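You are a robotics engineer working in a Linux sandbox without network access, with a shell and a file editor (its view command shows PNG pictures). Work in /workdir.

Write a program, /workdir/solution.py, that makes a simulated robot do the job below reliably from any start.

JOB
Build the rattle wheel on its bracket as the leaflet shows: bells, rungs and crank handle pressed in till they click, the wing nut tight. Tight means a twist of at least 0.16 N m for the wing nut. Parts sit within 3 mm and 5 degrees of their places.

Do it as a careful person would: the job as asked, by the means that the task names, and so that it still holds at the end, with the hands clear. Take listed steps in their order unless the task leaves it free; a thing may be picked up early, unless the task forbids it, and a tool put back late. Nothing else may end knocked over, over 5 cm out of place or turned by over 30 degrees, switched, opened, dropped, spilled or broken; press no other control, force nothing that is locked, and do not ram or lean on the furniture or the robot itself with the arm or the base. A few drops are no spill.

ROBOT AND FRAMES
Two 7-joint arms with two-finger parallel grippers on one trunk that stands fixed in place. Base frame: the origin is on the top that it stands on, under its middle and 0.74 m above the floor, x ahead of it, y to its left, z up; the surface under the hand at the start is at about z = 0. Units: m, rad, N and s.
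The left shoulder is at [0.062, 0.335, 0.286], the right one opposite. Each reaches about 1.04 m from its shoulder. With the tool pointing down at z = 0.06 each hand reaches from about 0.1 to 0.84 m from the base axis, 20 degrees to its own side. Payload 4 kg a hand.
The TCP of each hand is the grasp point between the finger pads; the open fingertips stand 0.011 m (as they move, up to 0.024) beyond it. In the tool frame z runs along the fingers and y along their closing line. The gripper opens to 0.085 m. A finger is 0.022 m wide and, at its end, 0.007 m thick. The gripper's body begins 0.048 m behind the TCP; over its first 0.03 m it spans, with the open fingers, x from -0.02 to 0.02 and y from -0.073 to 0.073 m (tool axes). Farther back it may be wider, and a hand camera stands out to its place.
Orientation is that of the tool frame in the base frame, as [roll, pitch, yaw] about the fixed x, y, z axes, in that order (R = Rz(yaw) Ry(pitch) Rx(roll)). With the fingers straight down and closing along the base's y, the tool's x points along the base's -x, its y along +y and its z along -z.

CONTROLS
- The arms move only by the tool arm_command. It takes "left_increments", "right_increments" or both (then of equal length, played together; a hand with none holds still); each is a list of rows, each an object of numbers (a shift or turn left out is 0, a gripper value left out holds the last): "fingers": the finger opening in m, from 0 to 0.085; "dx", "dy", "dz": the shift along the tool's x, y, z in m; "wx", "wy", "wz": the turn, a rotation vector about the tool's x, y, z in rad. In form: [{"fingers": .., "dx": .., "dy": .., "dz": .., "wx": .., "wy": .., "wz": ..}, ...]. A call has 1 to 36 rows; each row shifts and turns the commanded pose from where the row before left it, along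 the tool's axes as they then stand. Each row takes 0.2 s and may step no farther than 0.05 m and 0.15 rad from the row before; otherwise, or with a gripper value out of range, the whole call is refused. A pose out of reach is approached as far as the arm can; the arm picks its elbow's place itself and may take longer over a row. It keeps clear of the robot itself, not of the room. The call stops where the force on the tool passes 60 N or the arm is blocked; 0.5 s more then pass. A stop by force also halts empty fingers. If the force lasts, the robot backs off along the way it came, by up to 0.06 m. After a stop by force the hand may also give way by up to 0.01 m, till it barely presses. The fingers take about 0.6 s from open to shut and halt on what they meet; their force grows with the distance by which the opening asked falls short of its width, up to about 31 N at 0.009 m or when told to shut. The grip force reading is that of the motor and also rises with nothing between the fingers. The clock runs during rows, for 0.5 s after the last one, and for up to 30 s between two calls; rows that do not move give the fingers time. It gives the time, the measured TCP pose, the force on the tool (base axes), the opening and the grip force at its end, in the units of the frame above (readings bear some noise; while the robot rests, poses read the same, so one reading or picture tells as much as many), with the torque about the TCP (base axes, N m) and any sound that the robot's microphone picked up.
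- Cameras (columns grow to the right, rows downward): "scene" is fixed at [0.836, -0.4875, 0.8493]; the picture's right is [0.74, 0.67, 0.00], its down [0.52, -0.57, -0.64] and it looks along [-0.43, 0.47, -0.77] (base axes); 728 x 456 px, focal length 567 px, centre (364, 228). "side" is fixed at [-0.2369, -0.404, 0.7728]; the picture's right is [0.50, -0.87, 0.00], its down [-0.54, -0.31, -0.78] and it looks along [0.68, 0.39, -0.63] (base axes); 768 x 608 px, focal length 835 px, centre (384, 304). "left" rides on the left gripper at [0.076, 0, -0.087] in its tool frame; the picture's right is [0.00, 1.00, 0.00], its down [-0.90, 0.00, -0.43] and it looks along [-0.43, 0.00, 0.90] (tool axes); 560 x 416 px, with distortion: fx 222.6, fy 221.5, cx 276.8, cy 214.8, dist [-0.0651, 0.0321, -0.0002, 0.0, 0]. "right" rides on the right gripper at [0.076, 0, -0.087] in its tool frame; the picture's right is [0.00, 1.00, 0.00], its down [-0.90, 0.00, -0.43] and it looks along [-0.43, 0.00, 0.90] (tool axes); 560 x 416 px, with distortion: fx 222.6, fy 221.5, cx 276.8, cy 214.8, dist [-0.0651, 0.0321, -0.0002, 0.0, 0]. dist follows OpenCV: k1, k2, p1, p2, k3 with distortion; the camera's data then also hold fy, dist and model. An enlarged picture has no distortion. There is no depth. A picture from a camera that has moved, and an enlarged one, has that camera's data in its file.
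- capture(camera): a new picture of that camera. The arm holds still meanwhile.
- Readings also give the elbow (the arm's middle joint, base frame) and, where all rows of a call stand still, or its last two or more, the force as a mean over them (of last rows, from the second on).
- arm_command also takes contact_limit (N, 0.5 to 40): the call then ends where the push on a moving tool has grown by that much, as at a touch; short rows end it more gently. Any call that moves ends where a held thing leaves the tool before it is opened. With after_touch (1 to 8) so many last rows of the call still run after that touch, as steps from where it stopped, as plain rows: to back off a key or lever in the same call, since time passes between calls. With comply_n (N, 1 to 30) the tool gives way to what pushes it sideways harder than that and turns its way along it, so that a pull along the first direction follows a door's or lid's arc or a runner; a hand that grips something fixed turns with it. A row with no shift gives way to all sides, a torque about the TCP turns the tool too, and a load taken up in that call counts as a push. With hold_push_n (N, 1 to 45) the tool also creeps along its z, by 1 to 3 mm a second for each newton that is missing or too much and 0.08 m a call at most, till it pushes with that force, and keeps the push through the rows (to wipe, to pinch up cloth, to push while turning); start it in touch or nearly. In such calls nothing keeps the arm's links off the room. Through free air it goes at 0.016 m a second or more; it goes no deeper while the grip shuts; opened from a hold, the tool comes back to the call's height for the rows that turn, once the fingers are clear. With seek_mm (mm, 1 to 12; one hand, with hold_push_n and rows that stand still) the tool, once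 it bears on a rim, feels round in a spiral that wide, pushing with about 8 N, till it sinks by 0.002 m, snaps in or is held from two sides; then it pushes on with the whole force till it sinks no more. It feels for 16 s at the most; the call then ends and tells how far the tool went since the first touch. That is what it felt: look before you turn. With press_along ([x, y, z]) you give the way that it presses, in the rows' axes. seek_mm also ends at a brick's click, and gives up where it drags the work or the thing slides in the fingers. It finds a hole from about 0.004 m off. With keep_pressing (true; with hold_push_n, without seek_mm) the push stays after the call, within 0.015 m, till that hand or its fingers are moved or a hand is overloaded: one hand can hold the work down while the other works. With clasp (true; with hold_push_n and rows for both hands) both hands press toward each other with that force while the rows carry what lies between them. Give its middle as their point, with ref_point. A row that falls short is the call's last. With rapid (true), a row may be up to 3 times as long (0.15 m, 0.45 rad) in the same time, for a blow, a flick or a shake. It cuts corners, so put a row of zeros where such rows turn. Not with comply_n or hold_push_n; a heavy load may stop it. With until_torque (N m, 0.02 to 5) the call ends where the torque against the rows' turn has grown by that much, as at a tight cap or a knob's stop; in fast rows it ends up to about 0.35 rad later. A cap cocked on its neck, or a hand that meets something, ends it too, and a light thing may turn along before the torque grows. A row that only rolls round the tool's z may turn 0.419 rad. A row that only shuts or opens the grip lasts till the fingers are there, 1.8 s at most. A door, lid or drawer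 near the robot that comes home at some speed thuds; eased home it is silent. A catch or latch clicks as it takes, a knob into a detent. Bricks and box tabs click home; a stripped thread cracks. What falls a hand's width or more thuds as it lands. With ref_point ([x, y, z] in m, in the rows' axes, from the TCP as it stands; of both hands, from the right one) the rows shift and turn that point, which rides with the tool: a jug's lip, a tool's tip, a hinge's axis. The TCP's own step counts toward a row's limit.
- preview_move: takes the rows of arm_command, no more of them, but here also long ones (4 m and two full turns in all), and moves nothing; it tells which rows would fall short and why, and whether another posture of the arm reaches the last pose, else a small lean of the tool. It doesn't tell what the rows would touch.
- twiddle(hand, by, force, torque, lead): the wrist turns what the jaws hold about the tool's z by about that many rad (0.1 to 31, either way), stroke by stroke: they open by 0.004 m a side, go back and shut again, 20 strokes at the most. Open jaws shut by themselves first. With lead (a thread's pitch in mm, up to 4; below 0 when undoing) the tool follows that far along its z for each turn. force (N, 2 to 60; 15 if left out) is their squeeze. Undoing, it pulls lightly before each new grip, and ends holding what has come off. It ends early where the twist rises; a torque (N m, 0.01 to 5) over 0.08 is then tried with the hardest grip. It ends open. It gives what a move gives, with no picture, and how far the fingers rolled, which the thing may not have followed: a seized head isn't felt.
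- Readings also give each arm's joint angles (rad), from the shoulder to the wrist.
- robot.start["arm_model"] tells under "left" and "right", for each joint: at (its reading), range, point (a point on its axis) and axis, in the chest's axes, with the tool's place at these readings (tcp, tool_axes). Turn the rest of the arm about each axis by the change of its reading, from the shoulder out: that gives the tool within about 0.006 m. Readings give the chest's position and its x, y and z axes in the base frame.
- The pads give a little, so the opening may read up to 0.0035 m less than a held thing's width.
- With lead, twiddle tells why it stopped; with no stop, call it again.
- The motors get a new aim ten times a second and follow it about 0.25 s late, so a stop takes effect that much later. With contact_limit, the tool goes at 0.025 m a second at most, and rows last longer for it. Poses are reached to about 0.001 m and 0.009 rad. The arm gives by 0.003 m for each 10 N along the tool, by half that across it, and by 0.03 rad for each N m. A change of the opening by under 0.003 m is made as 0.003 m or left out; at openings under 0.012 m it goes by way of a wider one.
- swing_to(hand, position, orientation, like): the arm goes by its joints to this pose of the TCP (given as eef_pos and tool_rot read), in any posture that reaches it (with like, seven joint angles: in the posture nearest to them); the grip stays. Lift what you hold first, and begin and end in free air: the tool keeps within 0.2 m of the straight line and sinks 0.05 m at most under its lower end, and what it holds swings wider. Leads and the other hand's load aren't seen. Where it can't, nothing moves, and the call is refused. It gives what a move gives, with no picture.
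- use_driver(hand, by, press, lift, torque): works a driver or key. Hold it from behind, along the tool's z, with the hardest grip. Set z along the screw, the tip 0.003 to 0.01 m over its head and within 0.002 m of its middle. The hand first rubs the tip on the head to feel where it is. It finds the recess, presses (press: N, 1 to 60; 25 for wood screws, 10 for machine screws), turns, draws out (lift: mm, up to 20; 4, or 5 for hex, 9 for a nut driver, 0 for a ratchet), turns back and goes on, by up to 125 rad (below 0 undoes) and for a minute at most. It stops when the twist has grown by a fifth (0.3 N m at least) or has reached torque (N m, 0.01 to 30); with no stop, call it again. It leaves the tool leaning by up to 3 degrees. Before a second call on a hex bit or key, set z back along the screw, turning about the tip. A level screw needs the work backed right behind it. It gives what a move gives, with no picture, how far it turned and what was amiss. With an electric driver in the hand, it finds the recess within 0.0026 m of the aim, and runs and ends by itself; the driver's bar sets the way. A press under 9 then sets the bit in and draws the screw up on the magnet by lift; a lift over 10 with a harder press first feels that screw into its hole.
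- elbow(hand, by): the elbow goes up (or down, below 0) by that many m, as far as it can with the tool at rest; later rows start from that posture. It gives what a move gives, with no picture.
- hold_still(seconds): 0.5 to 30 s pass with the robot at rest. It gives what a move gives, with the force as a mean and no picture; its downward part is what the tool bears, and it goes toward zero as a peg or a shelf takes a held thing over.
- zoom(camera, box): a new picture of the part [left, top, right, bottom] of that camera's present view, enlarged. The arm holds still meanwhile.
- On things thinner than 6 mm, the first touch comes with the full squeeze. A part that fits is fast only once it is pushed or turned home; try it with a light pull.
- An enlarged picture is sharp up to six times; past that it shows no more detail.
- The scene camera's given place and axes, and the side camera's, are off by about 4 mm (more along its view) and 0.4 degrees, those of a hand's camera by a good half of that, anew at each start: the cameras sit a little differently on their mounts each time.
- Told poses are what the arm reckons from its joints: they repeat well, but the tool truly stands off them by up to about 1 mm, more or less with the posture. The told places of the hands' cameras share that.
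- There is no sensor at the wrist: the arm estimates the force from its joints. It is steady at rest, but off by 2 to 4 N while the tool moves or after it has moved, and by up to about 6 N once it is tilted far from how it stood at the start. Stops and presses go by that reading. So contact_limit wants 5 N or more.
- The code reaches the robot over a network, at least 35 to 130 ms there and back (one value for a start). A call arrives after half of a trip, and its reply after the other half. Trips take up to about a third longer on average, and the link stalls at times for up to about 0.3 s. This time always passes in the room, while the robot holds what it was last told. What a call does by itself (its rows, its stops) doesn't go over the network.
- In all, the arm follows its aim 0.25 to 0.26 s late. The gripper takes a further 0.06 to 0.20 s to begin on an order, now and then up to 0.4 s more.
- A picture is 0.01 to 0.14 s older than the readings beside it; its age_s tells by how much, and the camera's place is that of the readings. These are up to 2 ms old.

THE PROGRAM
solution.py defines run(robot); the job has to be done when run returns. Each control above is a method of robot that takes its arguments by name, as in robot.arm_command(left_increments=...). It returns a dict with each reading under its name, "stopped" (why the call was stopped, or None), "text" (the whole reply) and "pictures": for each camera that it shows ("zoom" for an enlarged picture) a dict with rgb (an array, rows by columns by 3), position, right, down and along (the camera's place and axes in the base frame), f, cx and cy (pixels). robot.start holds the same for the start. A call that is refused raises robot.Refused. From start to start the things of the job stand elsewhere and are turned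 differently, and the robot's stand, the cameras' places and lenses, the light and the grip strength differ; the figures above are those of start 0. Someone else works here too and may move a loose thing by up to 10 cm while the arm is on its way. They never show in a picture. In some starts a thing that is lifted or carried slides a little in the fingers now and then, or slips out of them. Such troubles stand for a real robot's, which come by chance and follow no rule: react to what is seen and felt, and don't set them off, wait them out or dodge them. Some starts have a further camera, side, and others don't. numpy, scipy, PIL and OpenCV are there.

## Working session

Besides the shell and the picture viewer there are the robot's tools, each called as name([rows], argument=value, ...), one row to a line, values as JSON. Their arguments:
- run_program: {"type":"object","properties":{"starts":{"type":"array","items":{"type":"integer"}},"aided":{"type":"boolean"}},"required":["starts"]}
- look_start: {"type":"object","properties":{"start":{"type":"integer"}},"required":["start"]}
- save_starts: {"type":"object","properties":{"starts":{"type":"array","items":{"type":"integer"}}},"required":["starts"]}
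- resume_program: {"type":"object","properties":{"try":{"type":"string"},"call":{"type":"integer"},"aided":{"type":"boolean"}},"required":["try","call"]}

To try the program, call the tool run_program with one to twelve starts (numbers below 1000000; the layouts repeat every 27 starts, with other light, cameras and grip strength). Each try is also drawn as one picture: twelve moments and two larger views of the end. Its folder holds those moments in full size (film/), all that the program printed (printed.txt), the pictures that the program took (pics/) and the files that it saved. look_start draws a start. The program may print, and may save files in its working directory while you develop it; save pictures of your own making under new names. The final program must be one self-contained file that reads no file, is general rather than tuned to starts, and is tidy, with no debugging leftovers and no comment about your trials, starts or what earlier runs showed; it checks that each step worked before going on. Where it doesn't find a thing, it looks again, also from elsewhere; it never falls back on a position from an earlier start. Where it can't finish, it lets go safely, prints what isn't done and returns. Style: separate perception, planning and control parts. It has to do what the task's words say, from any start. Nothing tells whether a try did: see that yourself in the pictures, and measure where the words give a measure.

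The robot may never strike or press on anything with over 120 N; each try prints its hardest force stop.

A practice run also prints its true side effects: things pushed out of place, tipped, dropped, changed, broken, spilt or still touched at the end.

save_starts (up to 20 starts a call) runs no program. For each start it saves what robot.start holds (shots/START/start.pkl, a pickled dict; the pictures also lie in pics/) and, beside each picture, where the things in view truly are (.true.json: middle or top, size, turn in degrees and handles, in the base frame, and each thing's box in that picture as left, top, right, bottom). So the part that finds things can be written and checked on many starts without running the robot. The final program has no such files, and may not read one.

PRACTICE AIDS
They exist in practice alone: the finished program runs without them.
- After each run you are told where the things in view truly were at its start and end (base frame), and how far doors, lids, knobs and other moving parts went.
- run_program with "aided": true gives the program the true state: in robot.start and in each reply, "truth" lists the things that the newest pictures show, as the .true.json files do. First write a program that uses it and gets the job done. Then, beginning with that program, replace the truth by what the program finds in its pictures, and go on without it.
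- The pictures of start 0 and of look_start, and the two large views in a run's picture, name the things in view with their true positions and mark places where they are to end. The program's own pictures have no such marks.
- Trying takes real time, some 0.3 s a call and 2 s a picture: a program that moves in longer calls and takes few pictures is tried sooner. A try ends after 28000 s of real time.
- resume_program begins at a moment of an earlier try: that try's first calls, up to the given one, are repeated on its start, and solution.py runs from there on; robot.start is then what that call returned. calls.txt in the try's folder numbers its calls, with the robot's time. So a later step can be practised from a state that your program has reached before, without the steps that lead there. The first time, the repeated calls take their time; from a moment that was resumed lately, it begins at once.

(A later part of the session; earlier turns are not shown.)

```bash
cd /workdir && cat src/70_job.py
```

```text
# ======================================================================================
# The job
# ======================================================================================

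SEATS = {SPACER: 16.0, HUB: 30.0, COVER: 88.0, WASHER: 114.0, NUT: 120.0}  # heights on the axle
SOCKETS = {BELL: (HUB, 12.0, 8.0), RUNG: (HUB, 4.0, 8.0), CRANK: (COVER, 10.0, 10.0)}  # disc, seat, depth
SURE = 0.55  # the support from which a fix is believed
STANDING = (20, 20, 0.3, 0, 0, 0.3)
UNKNOWN_SPIN = np.arange(-30, 30, 3) * DEG


def hop_pattern(radius):
    """Offsets on two rings, opposite ones after each other."""
    inner = [(radius, 60 * k) for k in (0, 3, 1, 4, 2, 5)]
    outer = [(1.8 * radius, 30 * k) for k in (1, 7, 3, 9, 5, 11, 0, 6, 2, 8, 4, 10)]
    return [on_circle(r, angle * DEG)[:3, 3] for r, angle in inner + outer]


class Job:
    def __init__(self, robot):
        self.robot, self.world = robot, World()
        self.arms = [Arm(robot, 'right'), Arm(robot, 'left')]
        self.steps = ([('spacer on the axle', self.mount_spacer), ('hub disc on the axle', self.mount_hub)]
                      + [(f'bell {n} pressed in', self.mount_bell) for n in (1, 2)]
                      + [(f'rung {n} pressed in', self.mount_rung) for n in range(1, 7)]
                      + [('cover disc on the rungs', self.mount_cover), ('wheel set as in the leaflet', self.set_wheel),
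                         ('washer on the axle', self.mount_washer),
                         ('wing nut on the thread', self.mount_nut), ('wing nut tight', self.tighten_nut),
                         ('crank handle pressed in', self.mount_crank)])

    @property
    def arm(self):
        return self.arms[0]

    @property
    def axle(self):
        return self.world.one(AXLE).pose

    # ---- getting about

    def travel(self, goal, gap=None):
        arm = self.arm
        arm.follow(plan_way(self.world, arm, goal, arm.gap if gap is None else gap, arm.held), goal, gap)

    def park(self, arm):
        side = np.sign(arm.shoulder[1])
        goal = shift(*arm.shoulder[:2] + (270, side * 110), 430) @ pointing(side * -100 * DEG)
        arm.follow(plan_way(self.world, arm, goal, arm.gap, None), goal)

    def take_arm(self, arm):
        """Makes an arm the working one."""
        if arm is not self.arm:
            self.park(self.arm)
            self.arms.reverse()
        if not arm.calibrated:
            self.calibrate()

    def stand_off(self, pose, height, back, rolls=None):
        """Goes to where the camera has a good view of the spot at a height over a pose."""
        tool = plan_stance(self.world, self.arm, pose, Grip(self.arm.gap, height), self.arm.gap, None, back, rolls)
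        if tool is None:
            raise Setback('no place in reach to look from')
        self.travel(tool)

    # ---- finding things

    def fixed_views(self, pictures):
        return [View(pictures[name]) for name in ('scene', 'side') if name in pictures]

    def survey(self):
        """Finds the large things in the fixed cameras' pictures, and picks the arm that is nearer to them."""
        world, views = self.world, self.fixed_views(self.robot.start['pictures'])
        middle, reach = (520, 0), 850
        for shape in (FULL_HOLDER, BRACKET, HUB, COVER, LEAFLET):
            found = find_on_table(views, shape, middle, reach, world.screens())
            if not found:
                raise Impasse(f'the {shape.name} was not found')
            pose = found[0][1]
            if shape is FULL_HOLDER:
                holder_thing = world.add(HOLDER, pose)
                for part, seat in HOLDER_SEATS:
                    world.add(part, pose @ seat, holder_thing)
                middle, reach = pose[:2, 3], 330
            else:
                world.add(shape, pose)
            if shape is BRACKET:
                world.add(AXLE, pose)
                middle, reach = pose[:2, 3], 450
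        self.arms.sort(key=self.awkwardness)
        self.park(self.arms[1])
        self.calibrate()

    def awkwardness(self, arm):
        ranges = [np.linalg.norm(self.world.one(shape).pose[:2, 3] - arm.shoulder[:2])
                  for shape in (AXLE, AXLE, AXLE, HOLDER, HOLDER, HUB, COVER)]
        return sum(max(0, each - 560) + 3 * max(0, 300 - each) for each in ranges)

    def calibrate(self):
        """Learns how the camera sits on the hand from views of the holder, then measures the axle with it."""
        arm, world = self.arm, self.world
        holder_thing, sightings = world.one(HOLDER), []
        shape, obstacles = world.assembly(holder_thing), world.obstacles()
        sense = np.sign(roll_of(arm, arm.pose)) or 1
        for roll, tilt, back in ((130, 0, 130), (60, -18, 120), (0, 30, 120), (0, 0, 100), (-60, 22, 130),
                                 (-130, 0, 110)):
            middle = apply(holder_thing.pose, (0, 0, 30))
            inward = unit((arm.shoulder - middle) * (1, 1, 0))
            stance = pointing(bearing(-inward) + sense * roll * DEG, tilt * DEG) @ shift(-15, 0, -back)
            tools = [shift(*middle + inward * nearer) @ stance for nearer in (0, 30, 60, 90)]
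            tool = next((tool for tool in tools if pose_cost(arm, [tool], 85, obstacles) < 1.5), None)
            if tool is None:
                continue
            self.travel(tool, 85)
            view, screens = arm.look(middle, 260), world.screens(holder_thing)
            fix = locate(view, shape, holder_thing.pose, 25, np.arange(-3, 3.1, 1.5) * DEG, UPRIGHT, screens)
            if fix.support > SURE:
                holder_thing.put(upright(*fix.pose[:2, 3], 0, yaw_of(fix.pose)))
                sightings.append((arm.pose, view.camera, fit([view], shape, fix.pose, ANY_WAY, screens, widths=(5, 3))))
        if len(sightings) < 3:
            raise Impasse('the holder did not show well enough to calibrate the camera')
        arm.mount, pose, _ = calibrate_mount(sightings)
        arm.calibrated = True
        holder_thing.put(upright(*pose[:3, 3], yaw_of(pose)))
        self.measure_axle()

    def measure_axle(self):
        arm, world = self.arm, self.world
        bracket_thing, axle = world.one(BRACKET), world.one(AXLE)
        level = world.one(HOLDER).pose[2, 3]
        screens = sum((thing.shape.solids.moved(thing.pose) for thing in world.things
                       if thing not in (bracket_thing, axle)), Solids())
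        self.stand_off(axle.pose, AXLE_TOP, 45)
        view = arm.look(apply(axle.pose, (0, 0, 50)), 250)
        guesses = [upright(*axle.pose[:2, 3], level, yaw_of(bracket_thing.pose) + flip) for flip in (0, np.pi)]
        fix = max((locate(view, BRACKET, guess, 25, np.arange(-3, 3.1, 1.5) * DEG, STANDING, screens)
                   for guess in guesses), key=lambda each: each.support)
        if fix.support < SURE:
            raise Impasse('the bracket was not where it seemed to be')
        bracket_thing.put(fix.pose)
        axle.put(fix.pose)
        views = []
        side = np.sign(roll_of(arm, arm.pose)) or 1
        for rolls in (np.array([90, 75, 60, 45, 30]) * DEG * side, np.array([90, 75, 60, 45, 30]) * DEG * -side):
            self.stand_off(axle.pose, AXLE_TOP, 22, rolls)
            views.append(arm.look(apply(axle.pose, (0, 0, AXLE_TOP - 12)), 45))
        fix = fit(views, AXLE, axle.pose, (5, 5, 0.4, 0, 0, 0), screens, widths=(16, 9, 5, 3))
        if fix.support > CLUTTER:
            axle.put(fix.pose)

    def spot(self, part):
        """Looks at a loose part from where the hand is, and says whether it is about where it should be."""
        arm, world, shape = self.arm, self.world, part.shape
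        screens = world.screens(part)
        if shape in PEGS:
            view = arm.look(apply(part.pose, (0, 0, 15)), 175)
            fix = locate(view, shape, part.pose, 28, UNKNOWN_SPIN, UPRIGHT, screens)
            pose = fix.support > 0.7 and colour_fits(view, shape, fix.pose) and fix.pose
            pose = None if pose is False else turn_to_pegs(view, shape, pose, screens)
        else:
            view = arm.look(apply(part.pose, (0, 0, shape.height * 0.6)), 30 + 0.6 * shape.height)
            yaws = np.arange(-20, 21, 5) * DEG if shape is NUT else (0.0,)
            fix = locate(view, shape, part.pose, 5, yaws, (20, 20, 0, 0, 0, 0.3 * (shape is NUT)), screens)
            pose = fix.pose if fix.support > CLUTTER else None
        if pose is not None:
            part.put(pose, part.carrier)
        return pose is not None

    def search_disc(self, part):
        """Looks for a disc that is not where it was, from higher up and through the fixed cameras."""
        for back in (170, 240):
            self.stand_off(part.pose, 20, back)
            views = [self.arm.look(part.pose[:3, 3], 480)]
            views += self.fixed_views(self.robot.capture(camera='scene')['pictures'])
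            found = find_on_table(views, part.shape, part.pose[:2, 3], back + 100, self.world.screens(part))
            if found and found[0][0] > 0.2:
                return part.put(found[0][1])
        raise Setback(f'the {part.shape.name} was not found')

    def watch_wheel(self, disc_thing):
        """Measures the wheel by one of its discs, from where the hand is."""
        world, hub = self.world, self.world.one(HUB)
        view = self.arm.look(apply(disc_thing.pose, (0, 0, 15)), 135)
        fix = locate(view, world.assembly(disc_thing), disc_thing.pose, 3, UNKNOWN_SPIN, (2, 2, 2, 0, 0, 0.3),
                     world.screens(disc_thing))
        if fix.support < SURE:
            raise Setback(f'the {disc_thing.shape.name} does not show in its place')
        hub.put(fix.pose @ inverse(disc_thing.pose) @ hub.pose)

    def look_in_hand(self):
        """The held part's fix in the tool frame."""
        arm, part = self.arm, self.arm.held
        shape = part.shape
        view = arm.look(apply(part.pose, (0, 0, shape.height / 2)), 2.3 * shape.radius + 0.5 * shape.height + 6)
        turns = 0.2 * (shape in PEGS or shape is NUT)
        frame = part.pose[:3, :3] @ about('z', bearing(inverse(part.local)[:2, 1]) - np.pi / 2)[:3, :3]
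        fix = fit([view], shape, part.pose, (3, 1, 3, 0, 0.08, turns), axes=frame, widths=(12, 7, 4, 3))
        return fix._replace(pose=inverse(arm.pose) @ fix.pose)

    # ---- taking a part

    def loose(self, shape):
        return [thing for thing in self.world.all(shape) if not thing.mounted]

    def fetch(self, part, goals, free_yaw, entry):
        """Takes a part in the fingers and returns the goal that the grasp was planned for."""
        grip = GRIPS[part.shape]
        for _ in range(4):
            plan = plan_transfer(self.world, self.arms, part, goals, free_yaw, entry)
            if plan is None:
                raise Impasse(f'no way to reach the {part.shape.name} and its place')
            self.take_arm(plan.arm)
            before = part.pose
            self.travel(before @ plan.grasp @ shift(z=-LOOK_BACK), grip.width + ROOM_TO_CLOSE)
            if not self.spot(part):
                self.search_disc(part)
            elif apart(part.pose, before) < 4 and abs(wrap(yaw_of(part.pose) - yaw_of(before))) < 8 * DEG:
                break
        else:
            raise Setback(f'the {part.shape.name} does not keep still')
        arm, tool = self.arm, part.pose @ plan.grasp
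        arm.glide(arm.line(tool @ shift(z=-26), 15))
        if arm.run(arm.line(tool, 5), contact_limit=8):
            raise Setback(f'the fingers met something on the way to the {part.shape.name}')
        arm.set_gap(0)
        if abs(arm.gap - grip.width + 0.5) > 2.5:
            arm.set_gap(grip.width + ROOM_TO_CLOSE)
            raise Setback(f'the fingers did not close on the {part.shape.name}')
        local = inverse(arm.pose) @ part.pose
        local[1, 3] = 0
        part.put(arm.pose @ local, arm)
        arm.held = part
        self.first_sight = self.look_in_hand()
        return plan.goal

    def check_hold(self):
        """Finds out whether the part has slid in the fingers, and takes that into account."""
        self.look_in_hand()

    def carry(self, goal):
        """Takes the held part to a pose."""
        self.travel(goal @ inverse(self.arm.held.local))

    def align(self, goal):
        self.arm.settle(goal @ inverse(self.arm.held.local))

    def let_go(self, pose, carrier=None):
        arm, part = self.arm, self.arm.held
        arm.held = None
        arm.set_gap(GRIPS[part.shape].width + ROOM_TO_CLOSE)
        part.put(pose, carrier)
        return part

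    # ---- putting parts on the axle

    def on_axle(self, height, yaw=0.0):
        return upright(*apply(self.axle, (0, 0, height)), yaw)

    def height_on_axle(self):
        return self.arm.held.pose[2, 3] - self.axle[2, 3]

    def lower(self, height):
        """Lowers the held part to a height on the axle, and says whether it touched before."""
        return self.arm.nudge((0, 0, height - self.height_on_axle()), step=5, contact_limit=7)

    def hop(self, radius):
        """Taps the held part down around the spot where it bears, till it sinks; says whether it did."""
        arm, last = self.arm, np.zeros(3)
        level = arm.pose[2, 3]
        for offset in hop_pattern(radius):
            arm.nudge((0, 0, 3.5), offset - last, (0, 0, 0), (0, 0, level - 2.5 - arm.aim[2, 3] - 3.5))
            last = offset
            if arm.pose[2, 3] < level - 1.7:
                return True
        arm.nudge((0, 0, 3.5), -last)
        return False

    def slide_down_axle(self, goal, height):
        """Brings the held part's bore over the axle's tip and shoulder, and lowers it to a height."""
        above = self.on_axle(AXLE_TOP + 5, yaw_of(goal))
        self.carry(above)
        self.check_hold()
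        self.align(above)
        for _ in range(4):
            if not self.lower(height) or self.height_on_axle() < AXLE_SHOULDER - 3:
                return
            if not self.hop(1.6 if self.height_on_axle() > AXLE_TOP - 3 else 0.6):
                break
        raise Setback(f'the {self.arm.held.shape.name} did not go onto the axle')

    def confirm_on_axle(self, part):
        """Checks in a picture that a ring lies at its height on the axle."""
        shape = part.shape
        self.stand_off(self.axle, AXLE_TOP, 15)
        view = self.arm.look(apply(part.pose, (0, 0, shape.height)), 50)
        screens = self.world.screens(part)
        fix = fit([view], shape, part.pose, (0.4, 0.4, 3, 0, 0, 0), screens, widths=(14, 8, 4, 3))
        if fix.support < CLUTTER or abs(fix.pose[2, 3] - part.pose[2, 3]) > 2.5:
            raise Impasse(f'the {shape.name} does not lie in its place')
        part.mounted = True

    def mount_spacer(self):
        part, release = self.world.one(SPACER), 64
        goal = self.fetch(part, [self.on_axle(release)], True, AXLE_TOP + 12)
        self.slide_down_axle(goal, release)
        self.confirm_on_axle(self.let_go(self.on_axle(SEATS[SPACER])))

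    def mount_washer(self):
        part = self.world.one(WASHER)
        goal = self.fetch(part, [self.on_axle(SEATS[WASHER])], True, AXLE_TOP + 12)
        self.slide_down_axle(goal, SEATS[WASHER] + 0.5)
        self.confirm_on_axle(self.let_go(self.on_axle(SEATS[WASHER])))

    def final_spin(self):
        return yaw_of(self.world.one(BRACKET).pose) + CRANK_FROM_EYE

    def mount_hub(self):
        part = self.world.one(HUB)
        goal = self.fetch(part, [self.on_axle(SEATS[HUB])], True, AXLE_TOP + 12)
        self.slide_down_axle(goal, SEATS[HUB] - 2)
        if self.height_on_axle() > SEATS[HUB] + 2.5:
            raise Setback('the hub disc stuck on the axle')
        self.let_go(self.on_axle(SEATS[HUB], yaw_of(part.pose)))
        self.inspect(part)

    def inspect(self, disc_thing):
        self.stand_off(self.axle, AXLE_TOP, 15)
        self.watch_wheel(disc_thing)
        if abs(disc_thing.pose[2, 3] - self.axle[2, 3] - SEATS[disc_thing.shape]) > 2.5:
            raise Impasse(f'the {disc_thing.shape.name} does not lie in its place')
        disc_thing.mounted = True

    def spin_wheel(self, disc_thing, yaw, period, tolerance):
        """Turns the wheel by the boss of a disc till that disc has the yaw."""
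        grip = Grip(GRIPS[disc_thing.shape].width, disc_thing.shape.height - 13)
        arm, hub = self.arm, self.world.one(HUB)
        for _ in range(6):
            angle = wrap(yaw - yaw_of(disc_thing.pose), period)
            if abs(angle) < tolerance:
                return
            tool, angle = plan_stroke(self.world, arm, disc_thing, grip, angle)
            if tool is None:
                raise Impasse('no way to reach the wheel to turn it')
            self.travel(shift(z=15) @ tool, grip.width + ROOM_TO_CLOSE)
            arm.settle(tool)
            arm.set_gap(0)
            centre = shift(*disc_thing.pose[:3, 3])
            turns = [centre @ about('z', each) @ inverse(centre)
                     for each in np.linspace(0, angle, int(abs(angle) / 0.12) + 2)[1:]]
            arm.run([turn @ arm.aim for turn in turns + turns[-1:]])
            hub.put(turns[-1] @ hub.pose)
            arm.set_gap(grip.width + ROOM_TO_CLOSE)
            arm.glide(arm.line(shift(z=25) @ arm.aim, 13))
            self.watch_wheel(disc_thing)
        raise Setback('the wheel did not turn as it should')

    def mount_cover(self):
        part, hub = self.world.one(COVER), self.world.one(HUB)
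        seat = shift(z=SEATS[COVER] - SEATS[HUB])

        def goals():
            return [hub.pose @ seat, hub.pose @ seat @ about('z', np.pi)]

        plan = plan_transfer(self.world, [self.arm], part, goals(), False, AXLE_TOP + 12)
        if plan is None or plan.cost > 3.2:
            freer = plan_transfer(self.world, [self.arm], part, goals()[:1], True, AXLE_TOP + 12)
            if freer and (plan is None or freer.cost + 1 < plan.cost):
                self.spin_wheel(hub, yaw_of(freer.goal), np.pi, 15 * DEG)
        self.inspect(hub)
        goal = self.fetch(part, goals(), False, AXLE_TOP + 12)
        self.slide_down_axle(goal, SEATS[COVER] - 2)
        if self.height_on_axle() > SEATS[COVER] + 2.5:
            raise Setback('the cover disc did not go over the rungs')
        self.let_go(goal, hub)
        self.inspect(part)

    def set_wheel(self):
        self.spin_wheel(self.world.one(COVER), self.final_spin(), TURN, 2 * DEG)

    # ---- pressing parts in

    def free_sockets(self, shape):
        """The places on a disc that still wait for a part of this shape, in the disc's frame."""
        disc_shape, seat, _ = SOCKETS[shape]
        places = [on_circle(RUNG_CIRCLE, angle) for angle in HOLE_ANGLES] if shape is RUNG else PEGS[disc_shape][1]
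        taken = [thing.local for thing in self.world.all(shape) if thing.mounted]
        return [place @ shift(z=seat) for place in places if all(apart(place, other) > 5 for other in taken)]

    def present(self, disc_thing, part, sockets):
        """Turns a free socket toward the arm, if none is handy as the wheel stands."""
        hub = self.world.one(HUB)

        def cost_after(angle):
            before = hub.pose
            hub.put(before @ about('z', angle))
            plan = plan_transfer(self.world, [self.arm], part, [disc_thing.pose @ each for each in sockets], True, 112)
            hub.put(before)
            return plan.cost if plan else np.inf

        as_it_stands = cost_after(0.0)
        if as_it_stands > 3.2:
            near = bearing(self.arm.shoulder - self.axle[:3, 3]) - yaw_of(disc_thing.pose)
            angle = min((wrap(near - bearing(each[:3, 3])) for each in sockets), key=abs)
            if cost_after(angle) + 1 < as_it_stands:
                self.spin_wheel(disc_thing, yaw_of(disc_thing.pose) + angle, TURN, 15 * DEG)

    def press_in(self, shape):
        world = self.world
        disc_thing, depth = world.one(SOCKETS[shape][0]), SOCKETS[shape][2]
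        part = min(self.loose(shape), key=lambda thing: apart(thing.pose, self.axle))
        sockets = self.free_sockets(shape)
        self.present(disc_thing, part, sockets)
        goal = self.fetch(part, [disc_thing.pose @ socket for socket in sockets], True, 112)
        socket = min(sockets, key=lambda each: apart(disc_thing.pose @ each, goal))
        arm = self.arm

        def over_socket(height):
            place = disc_thing.pose @ socket
            return shift(*place[:3, 3] + (0, 0, height)) @ about('z', yaw_of(goal))

        self.carry(over_socket(depth + 8))
        self.watch_wheel(disc_thing)
        self.check_hold()
        self.align(over_socket(depth + 3))
        arm.sounds.clear()
        arm.nudge((0, 0, -depth - 6), step=4, contact_limit=7)
        if not arm.heard('snap', 'click'):
            if part.pose[2, 3] - over_socket(0)[2, 3] > depth - 2:
                raise Setback(f'the {shape.name} missed its place')
            arm.push_down(15)
        self.let_go(disc_thing.pose @ socket, disc_thing)
        if not arm.heard('snap', 'click'):
            self.thumb_press(part)
        part.mounted = True

    def thumb_press(self, part):
        """Presses on a part's top with the shut fingers till it clicks."""
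        arm = self.arm
        tool = plan_stance(self.world, arm, part.pose, Grip(0, part.shape.height), 0, part)
        if tool is None:
            raise Impasse(f'no way to reach the top of the {part.shape.name}')
        arm.glide(arm.line(shift(z=part.shape.height - GRIPS[part.shape].floor + 8) @ arm.aim, 10))
        self.travel(shift(z=6) @ tool, 0)
        arm.nudge((0, 0, -10), step=4, contact_limit=7)
        for force in (28, 45):
            if not arm.heard('snap', 'click'):
                arm.push_down(force)
        arm.nudge((0, 0, 18))
        if not arm.heard('snap', 'click'):
            raise Impasse(f'the {part.shape.name} did not click')

    def mount_bell(self):
        self.press_in(BELL)

    def mount_rung(self):
        self.press_in(RUNG)

    def mount_crank(self):
        self.press_in(CRANK)

    def mount_nut(self):
        raise Impasse('not written')

    def tighten_nut(self):
        raise Impasse('not written')

    def work(self):
        while self.steps:
            self.steps[0][1]()
            self.steps.pop(0)


def run(robot):
    job = Job(robot)
    job.survey()
    job.work()
```

```bash
cd /workdir && cat dev/wrap.py dev/build.sh dev/dv.py dev/m.py; ls -la runs/011_start2 runs/011_start4 | head -60
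```

```text
# ---------------- dev wrapper (not part of the final program) ----------------
import sys, os, pickle, time, traceback, copyreg, json
np.set_printoptions(precision=2, suppress=True, linewidth=200)
_G = globals()
def _x(p): return '(%.1f %.1f %.1f y%.1f l%.1f)' % (*p[:3, 3], yaw_of(p) / DEG, lean_of(p) / DEG)
def _t(p): return '(%.1f %.1f %.1f h%.0f t%.1f)' % (*p[:3, 3], wrap(heading_of(p)) / DEG, np.sign(p[2, 0]) * (180 - lean_of(p) / DEG))
class _Proxy:
    def __init__(s, robot, n0=0):
        s._r, s.start, s.Refused, s.n, s.last, s.truth = robot, robot.start, robot.Refused, n0, robot.start, None
        s.pic = 0
    def __getattr__(s, name):
        f = getattr(s._r, name)
        def call(**kw):
            s.n += 1
            r = f(**kw); s.truth = r.get('truth', s.truth)
            if 'pictures' in r and r['pictures']:
                s.pic += 1
                for p in r['pictures'].values(): p['_id'] = s.pic
            if 'clock' in r:
                s.last = r
                h = kw.get('hand') or ('left' if 'left_increments' in kw else 'right')
                rows = kw.get(h + '_increments', [])
                p = shift(*np.array(r[h + '_eef_pos']) * 1e3); p[:3, :3] = Rotation.from_euler('xyz', r[h + '_tool_rot']).as_matrix()
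                extra = [l[:150] for l in r['text'].split('\n') if not l.startswith(('left_', 'right_', 'right joints', 'left joints', 'chest', 'clock', 'stopped'))]
                opt = ' '.join('%s=%s' % (k[:7], v) for k, v in kw.items() if not k.endswith('increments') and k not in ('press_along', 'hand'))
                q = r[h + '_joint angles']
                print('  #%d %.0fs %s%s %s n%d %s F%s Tz%.2f g%.1f q3 %.2f q7 %.2f %s %s' % (s.n, r['clock'], h[0], '' if name == 'arm_command' else ' ' + name, _t(p), len(rows), opt, r[h + '_ft_force'], r[h + '_torque'][2], r[h + '_finger_gap'] * 1e3, q[2], q[6], (r['stopped'] or '')[:110], extra or ''))
            return r
        return call
def _shape_by_name(n): return next(v for v in _G.values() if isinstance(v, Shape) and v.name == n and v is not FULL_HOLDER)
def _state(job):
    th = job.world.things
    def cid(t): return None if t.carrier is None else (th.index(t.carrier) if isinstance(t.carrier, Thing) else t.carrier.side)
    plain = lambda o, skip: {k: v for k, v in o.__dict__.items() if k not in skip and isinstance(v, (np.ndarray, int, float, str, bool, tuple, type(None)))and not isinstance(v, (Fix, Transfer))}
    return dict(things=[(t.shape.name, cid(t), plain(t, ())) for t in th], left=len(job.steps), n=job.robot.n, job=plain(job, ()),
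                arms=[(dict(a.__dict__, robot=None, held=None)) for a in job.arms])
def _restore(job, st):
    job.world.things = [Thing(_shape_by_name(n), np.eye(4)) for n, _, _ in st['things']]
    by = {a.side: a for a in job.arms}; job.arms = [by[a['side']] for a in st['arms']]
    for a, d in zip(job.arms, st['arms']): a.__dict__.update(dict(d, robot=job.robot))
    for t, (_, c, d) in zip(job.world.things, st['things']):
        t.__dict__.update(d); t.carrier = None if c is None else (by[c] if isinstance(c, str) else job.world.things[c])
    job.__dict__.update(st['job']); job.steps = job.steps[len(job.steps) - st['left']:]
_VIEWS = []
_view_init = View.__init__
def _vi(self, picture, camera=None, screens=Solids()):
    _view_init(self, picture, camera, screens); self.id = picture.get('_id', 0); self.fits = []
    _VIEWS.append(dict(id=self.id, camera=self.camera, screens=screens.items, f=picture['f'], cx=picture['cx'], cy=picture['cy'], fits=self.fits))
View.__init__ = _vi
_depth = [0]
def _trace(name):
    f = _G[name]
    def g(*a, **k):
        _depth[0] += 1; t = time.time()
        try: r = f(*a, **k)
        finally: _depth[0] -= 1
        if _depth[0] == 0:
            dt = ' %.1fs' % (time.time() - t) if time.time() - t > .5 else ''
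            if isinstance(r, Fix):
                vs = a[0] if isinstance(a[0], list) else [a[0]]
                d = untwist(inverse(a[2]) @ r.pose)
                print('    %s %s pic%s %s sup %.2f n%d d%s%s' % (name, a[1].name, [v.id for v in vs], _x(r.pose), r.support, r.count, np.round(d * [1, 1, 1, 1 / DEG, 1 / DEG, 1 / DEG], 1), dt))
                scr = k.get('screens', next((x for x in a if isinstance(x, Solids)), Solids()))
                for v in vs: v.fits.append(dict(name=a[1].name, guess=a[2], pose=r.pose, support=r.support, screens=scr.items, pts=v.project(v.visible_edges(a[1], r.pose, scr, 6)[0])))
            elif isinstance(r, Transfer): print('    plan cost %.2f %s pick %s place %s%s' % (r.cost, r.arm.side, _t(a[2].pose @ r.grasp), _t(r.goal @ r.grasp), dt))
            elif name == 'find_on_table': print('    find', a[1].name, [('%.2f' % s, _x(p)) for s, p in r[:1]], ['%.2f' % s for s, p in r[1:4]], dt)
            elif name == 'calibrate_mount': print('    mount', r[0][:3, 3] - CAMERA_MOUNT[:3, 3], untwist(inverse(CAMERA_MOUNT) @ r[0])[3:] * 1e3, _x(r[1]), r[2:])
            elif r is None or dt: print('    %s -> %s%s' % (name, 'None' if r is None else 'ok', dt))
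        return r
    _G[name] = g
for _n in ('fit', 'locate', 'find_on_table', 'turn_to_pegs', 'calibrate_mount', 'plan_transfer', 'plan_stance', 'plan_stroke') + tuple(_G.get('_MORE', ())): _trace(_n)
def _truth(job, name, near):
    T = [t for t in job.robot.truth or [] if name in t['name']]
    for t in sorted(T, key=lambda t: np.linalg.norm(np.array(t['centre']) * 1e3 - near[:3, 3]))[:1]:
        print('      truth', t['name'], np.round(np.array(t['centre']) * 1e3), 'yaw', t['yaw'], 'tilt', t['tilt'])
class _Steps(list):
    def pop(s, i):
        r = list.pop(s, i); job = s.job
        print('== done', r[0], 'call', job.robot.n, 'left', len(s), 't', job.robot.last['clock'], 'real %.0f' % (time.time() - _T0))
        pickle.dump(_state(job), open('state_%d.pkl' % job.robot.n, 'wb'))
        return r
_T0 = time.time()
_lih = Job.look_in_hand
def _lih2(self):
    r = _lih(self); part = self.arm.held; print('      in hand, expected', _x(part.pose)); _truth(self, part.shape.name, part.pose); return r
Job.look_in_hand = _lih2
_real_run = run
_job_init = Job.__init__
_JOB = []
def _ji(self, robot):
    _job_init(self, robot); _JOB.append(self); self.steps = _Steps(self.steps); self.steps.job = self
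Job.__init__ = _ji
def run(robot):
    out = sys.stdout; sys.stdout = open('out.txt', 'w', buffering=1)
    try:
        if 'RESUME' in _G:
            st = pickle.load(open('/workdir/runs/%s/state_%d.pkl' % RESUME, 'rb'))
            rb = _Proxy(robot, st['n']); s0 = pickle.load(open('/workdir/shots/0/start.pkl', 'rb')); real = rb.start; rb.start = dict(s0, **{k: v for k, v in real.items() if k != 'pictures'})
            job = Job(rb); _restore(job, st); job.steps = _Steps(job.steps); job.steps.job = job
            (_G.get('experiment') or Job.work)(job)
        elif 'experiment' in _G: experiment(Job(_Proxy(robot)))
        else: _real_run(_Proxy(robot))
    except Exception: traceback.print_exc(file=sys.stdout)
    pickle.dump(_VIEWS, open('views.pkl', 'wb'))
    if _JOB: pickle.dump(_state(_JOB[0]), open('state_%d.pkl' % _JOB[0].robot.n, 'wb'))
    sys.stdout = out
    L = open('out.txt').read().split('\n')
    print('\n'.join(l[:160] for l in L if not l.startswith(('  ', '== done')))[-700:]); print([l for l in L if l.startswith('== done')][-1:])
#!/bin/bash
# build.sh [experiment file]: concatenates the parts; dev/sol.py is the plain program for offline use
cd /workdir; cat src/*.py > dev/sol.py
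if [ -n "$1" ]; then cat dev/sol.py "$@" > solution.py; else cp dev/sol.py solution.py; fi
"dev helpers"
import sys,pickle,json,glob,time,numpy as np,cv2
sys.path.insert(0,'/workdir/dev')
from sol import *
from montage import mont
np.set_printoptions(precision=2,suppress=True,linewidth=170)
def draw(view,items,sc=1.0,txt='',screens=Solids()):
    im=cv2.resize(np.clip(view.image,0,255).astype(np.uint8)[:,:,::-1].copy(),None,fx=sc,fy=sc,interpolation=cv2.INTER_CUBIC)
    for k,(sh,pose) in enumerate(items):
        P,_=view.visible_edges(sh,pose,screens,6/sc)
        for u in view.project(P): cv2.circle(im,tuple(np.round(((u+.5)*sc-.5)*16).astype(int).tolist()),12,[(0,255,0),(255,255,0),(255,0,255),(255,80,0)][k%4],-1,cv2.LINE_AA,4)
    cv2.putText(im,txt,(3,14),0,0.5,(0,255,255),1); return im
def show(ims,cols,out='/workdir/tmp/a.png'): cv2.imwrite(out,mont(ims,cols))
def start(s): return pickle.load(open(f'/workdir/shots/{s}/start.pkl','rb'))
def truth(s): return sum([json.load(open(f))['things'] for f in glob.glob(f'/workdir/shots/{s}/pics/*.true.json')],[])
def oldview(l,cal=(0.3,2.5,2.5)):
    T=np.eye(4); T[:3,:3]=l['R']; T[:3,3]=l['p']*1e3
    v=View(l['pic'],T@shift(*cal)@CAMERA_MOUNT,fingers(l['gap']*1e3).moved(T)); v.tool=T; return v
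def xyzy(p): return np.r_[p[:3,3],yaw_of(p)/DEG]
import sys,cv2,glob,numpy as np
sys.path.insert(0,'/workdir/dev')
from montage import mont
out=sys.argv[1]; cols=int(sys.argv[2]); sc=float(sys.argv[3])
ims=[]
for f in sys.argv[4:]:
    im=cv2.imread(f); im=cv2.resize(im,None,fx=sc,fy=sc,interpolation=cv2.INTER_AREA if sc<1 else cv2.INTER_CUBIC)
    cv2.putText(im,f.split('/')[-1][:-4],(3,14),0,0.45,(0,255,255),1); ims.append(im)
cv2.imwrite(out,mont(ims,cols))
runs/011_start2:
total 2408
drwxr-xr-x  4 agent agent    4096 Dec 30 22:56 .
drwxr-xr-x 13 agent agent    4096 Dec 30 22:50 ..
-rw-r--r--  1 agent agent    3736 Jan  1  1970 calls.txt
drwxr-xr-x  2 agent agent    4096 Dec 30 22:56 film
-rw-r--r--  1 agent agent 1816991 Jan  1  1970 film.png
-rw-r--r--  1 agent agent   24301 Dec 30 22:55 out.txt
drwxr-xr-x  2 agent agent    4096 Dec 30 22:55 pics
-rw-r--r--  1 agent agent     145 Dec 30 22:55 printed.txt
-rw-r--r--  1 agent agent   81212 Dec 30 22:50 solution.py
-rw-r--r--  1 agent agent    5073 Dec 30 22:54 state_104.pkl
-rw-r--r--  1 agent agent    5073 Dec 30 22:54 state_119.pkl
-rw-r--r--  1 agent agent    5073 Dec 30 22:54 state_134.pkl
-rw-r--r--  1 agent agent    5073 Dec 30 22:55 state_148.pkl
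-rw-r--r--  1 agent agent    5073 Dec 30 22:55 state_163.pkl
-rw-r--r--  1 agent agent    5063 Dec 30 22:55 state_176.pkl
-rw-r--r--  1 agent agent    5058 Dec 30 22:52 state_50.pkl
-rw-r--r--  1 agent agent    5058 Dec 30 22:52 state_69.pkl
-rw-r--r--  1 agent agent    5073 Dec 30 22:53 state_89.pkl
-rw-r--r--  1 agent agent  436919 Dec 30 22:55 views.pkl

runs/011_start4:
total 2136
drwxr-xr-x  4 agent agent    4096 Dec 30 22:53 .
drwxr-xr-x 13 agent agent    4096 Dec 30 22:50 ..
-rw-r--r--  1 agent agent    1574 Jan  1  1970 calls.txt
drwxr-xr-x  2 agent agent    4096 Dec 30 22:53 film
-rw-r--r--  1 agent agent 1772247 Jan  1  1970 film.png
-rw-r--r--  1 agent agent   11020 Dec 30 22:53 out.txt
drwxr-xr-x  2 agent agent    4096 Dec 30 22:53 pics
-rw-r--r--  1 agent agent     144 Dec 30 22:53 printed.txt
-rw-r--r--  1 agent agent   81212 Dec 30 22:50 solution.py
-rw-r--r--  1 agent agent    5058 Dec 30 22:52 state_32.pkl
-rw-r--r--  1 agent agent    5058 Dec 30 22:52 state_49.pkl
-rw-r--r--  1 agent agent    5058 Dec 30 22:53 state_78.pkl
-rw-r--r--  1 agent agent  269184 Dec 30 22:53 views.pkl
```

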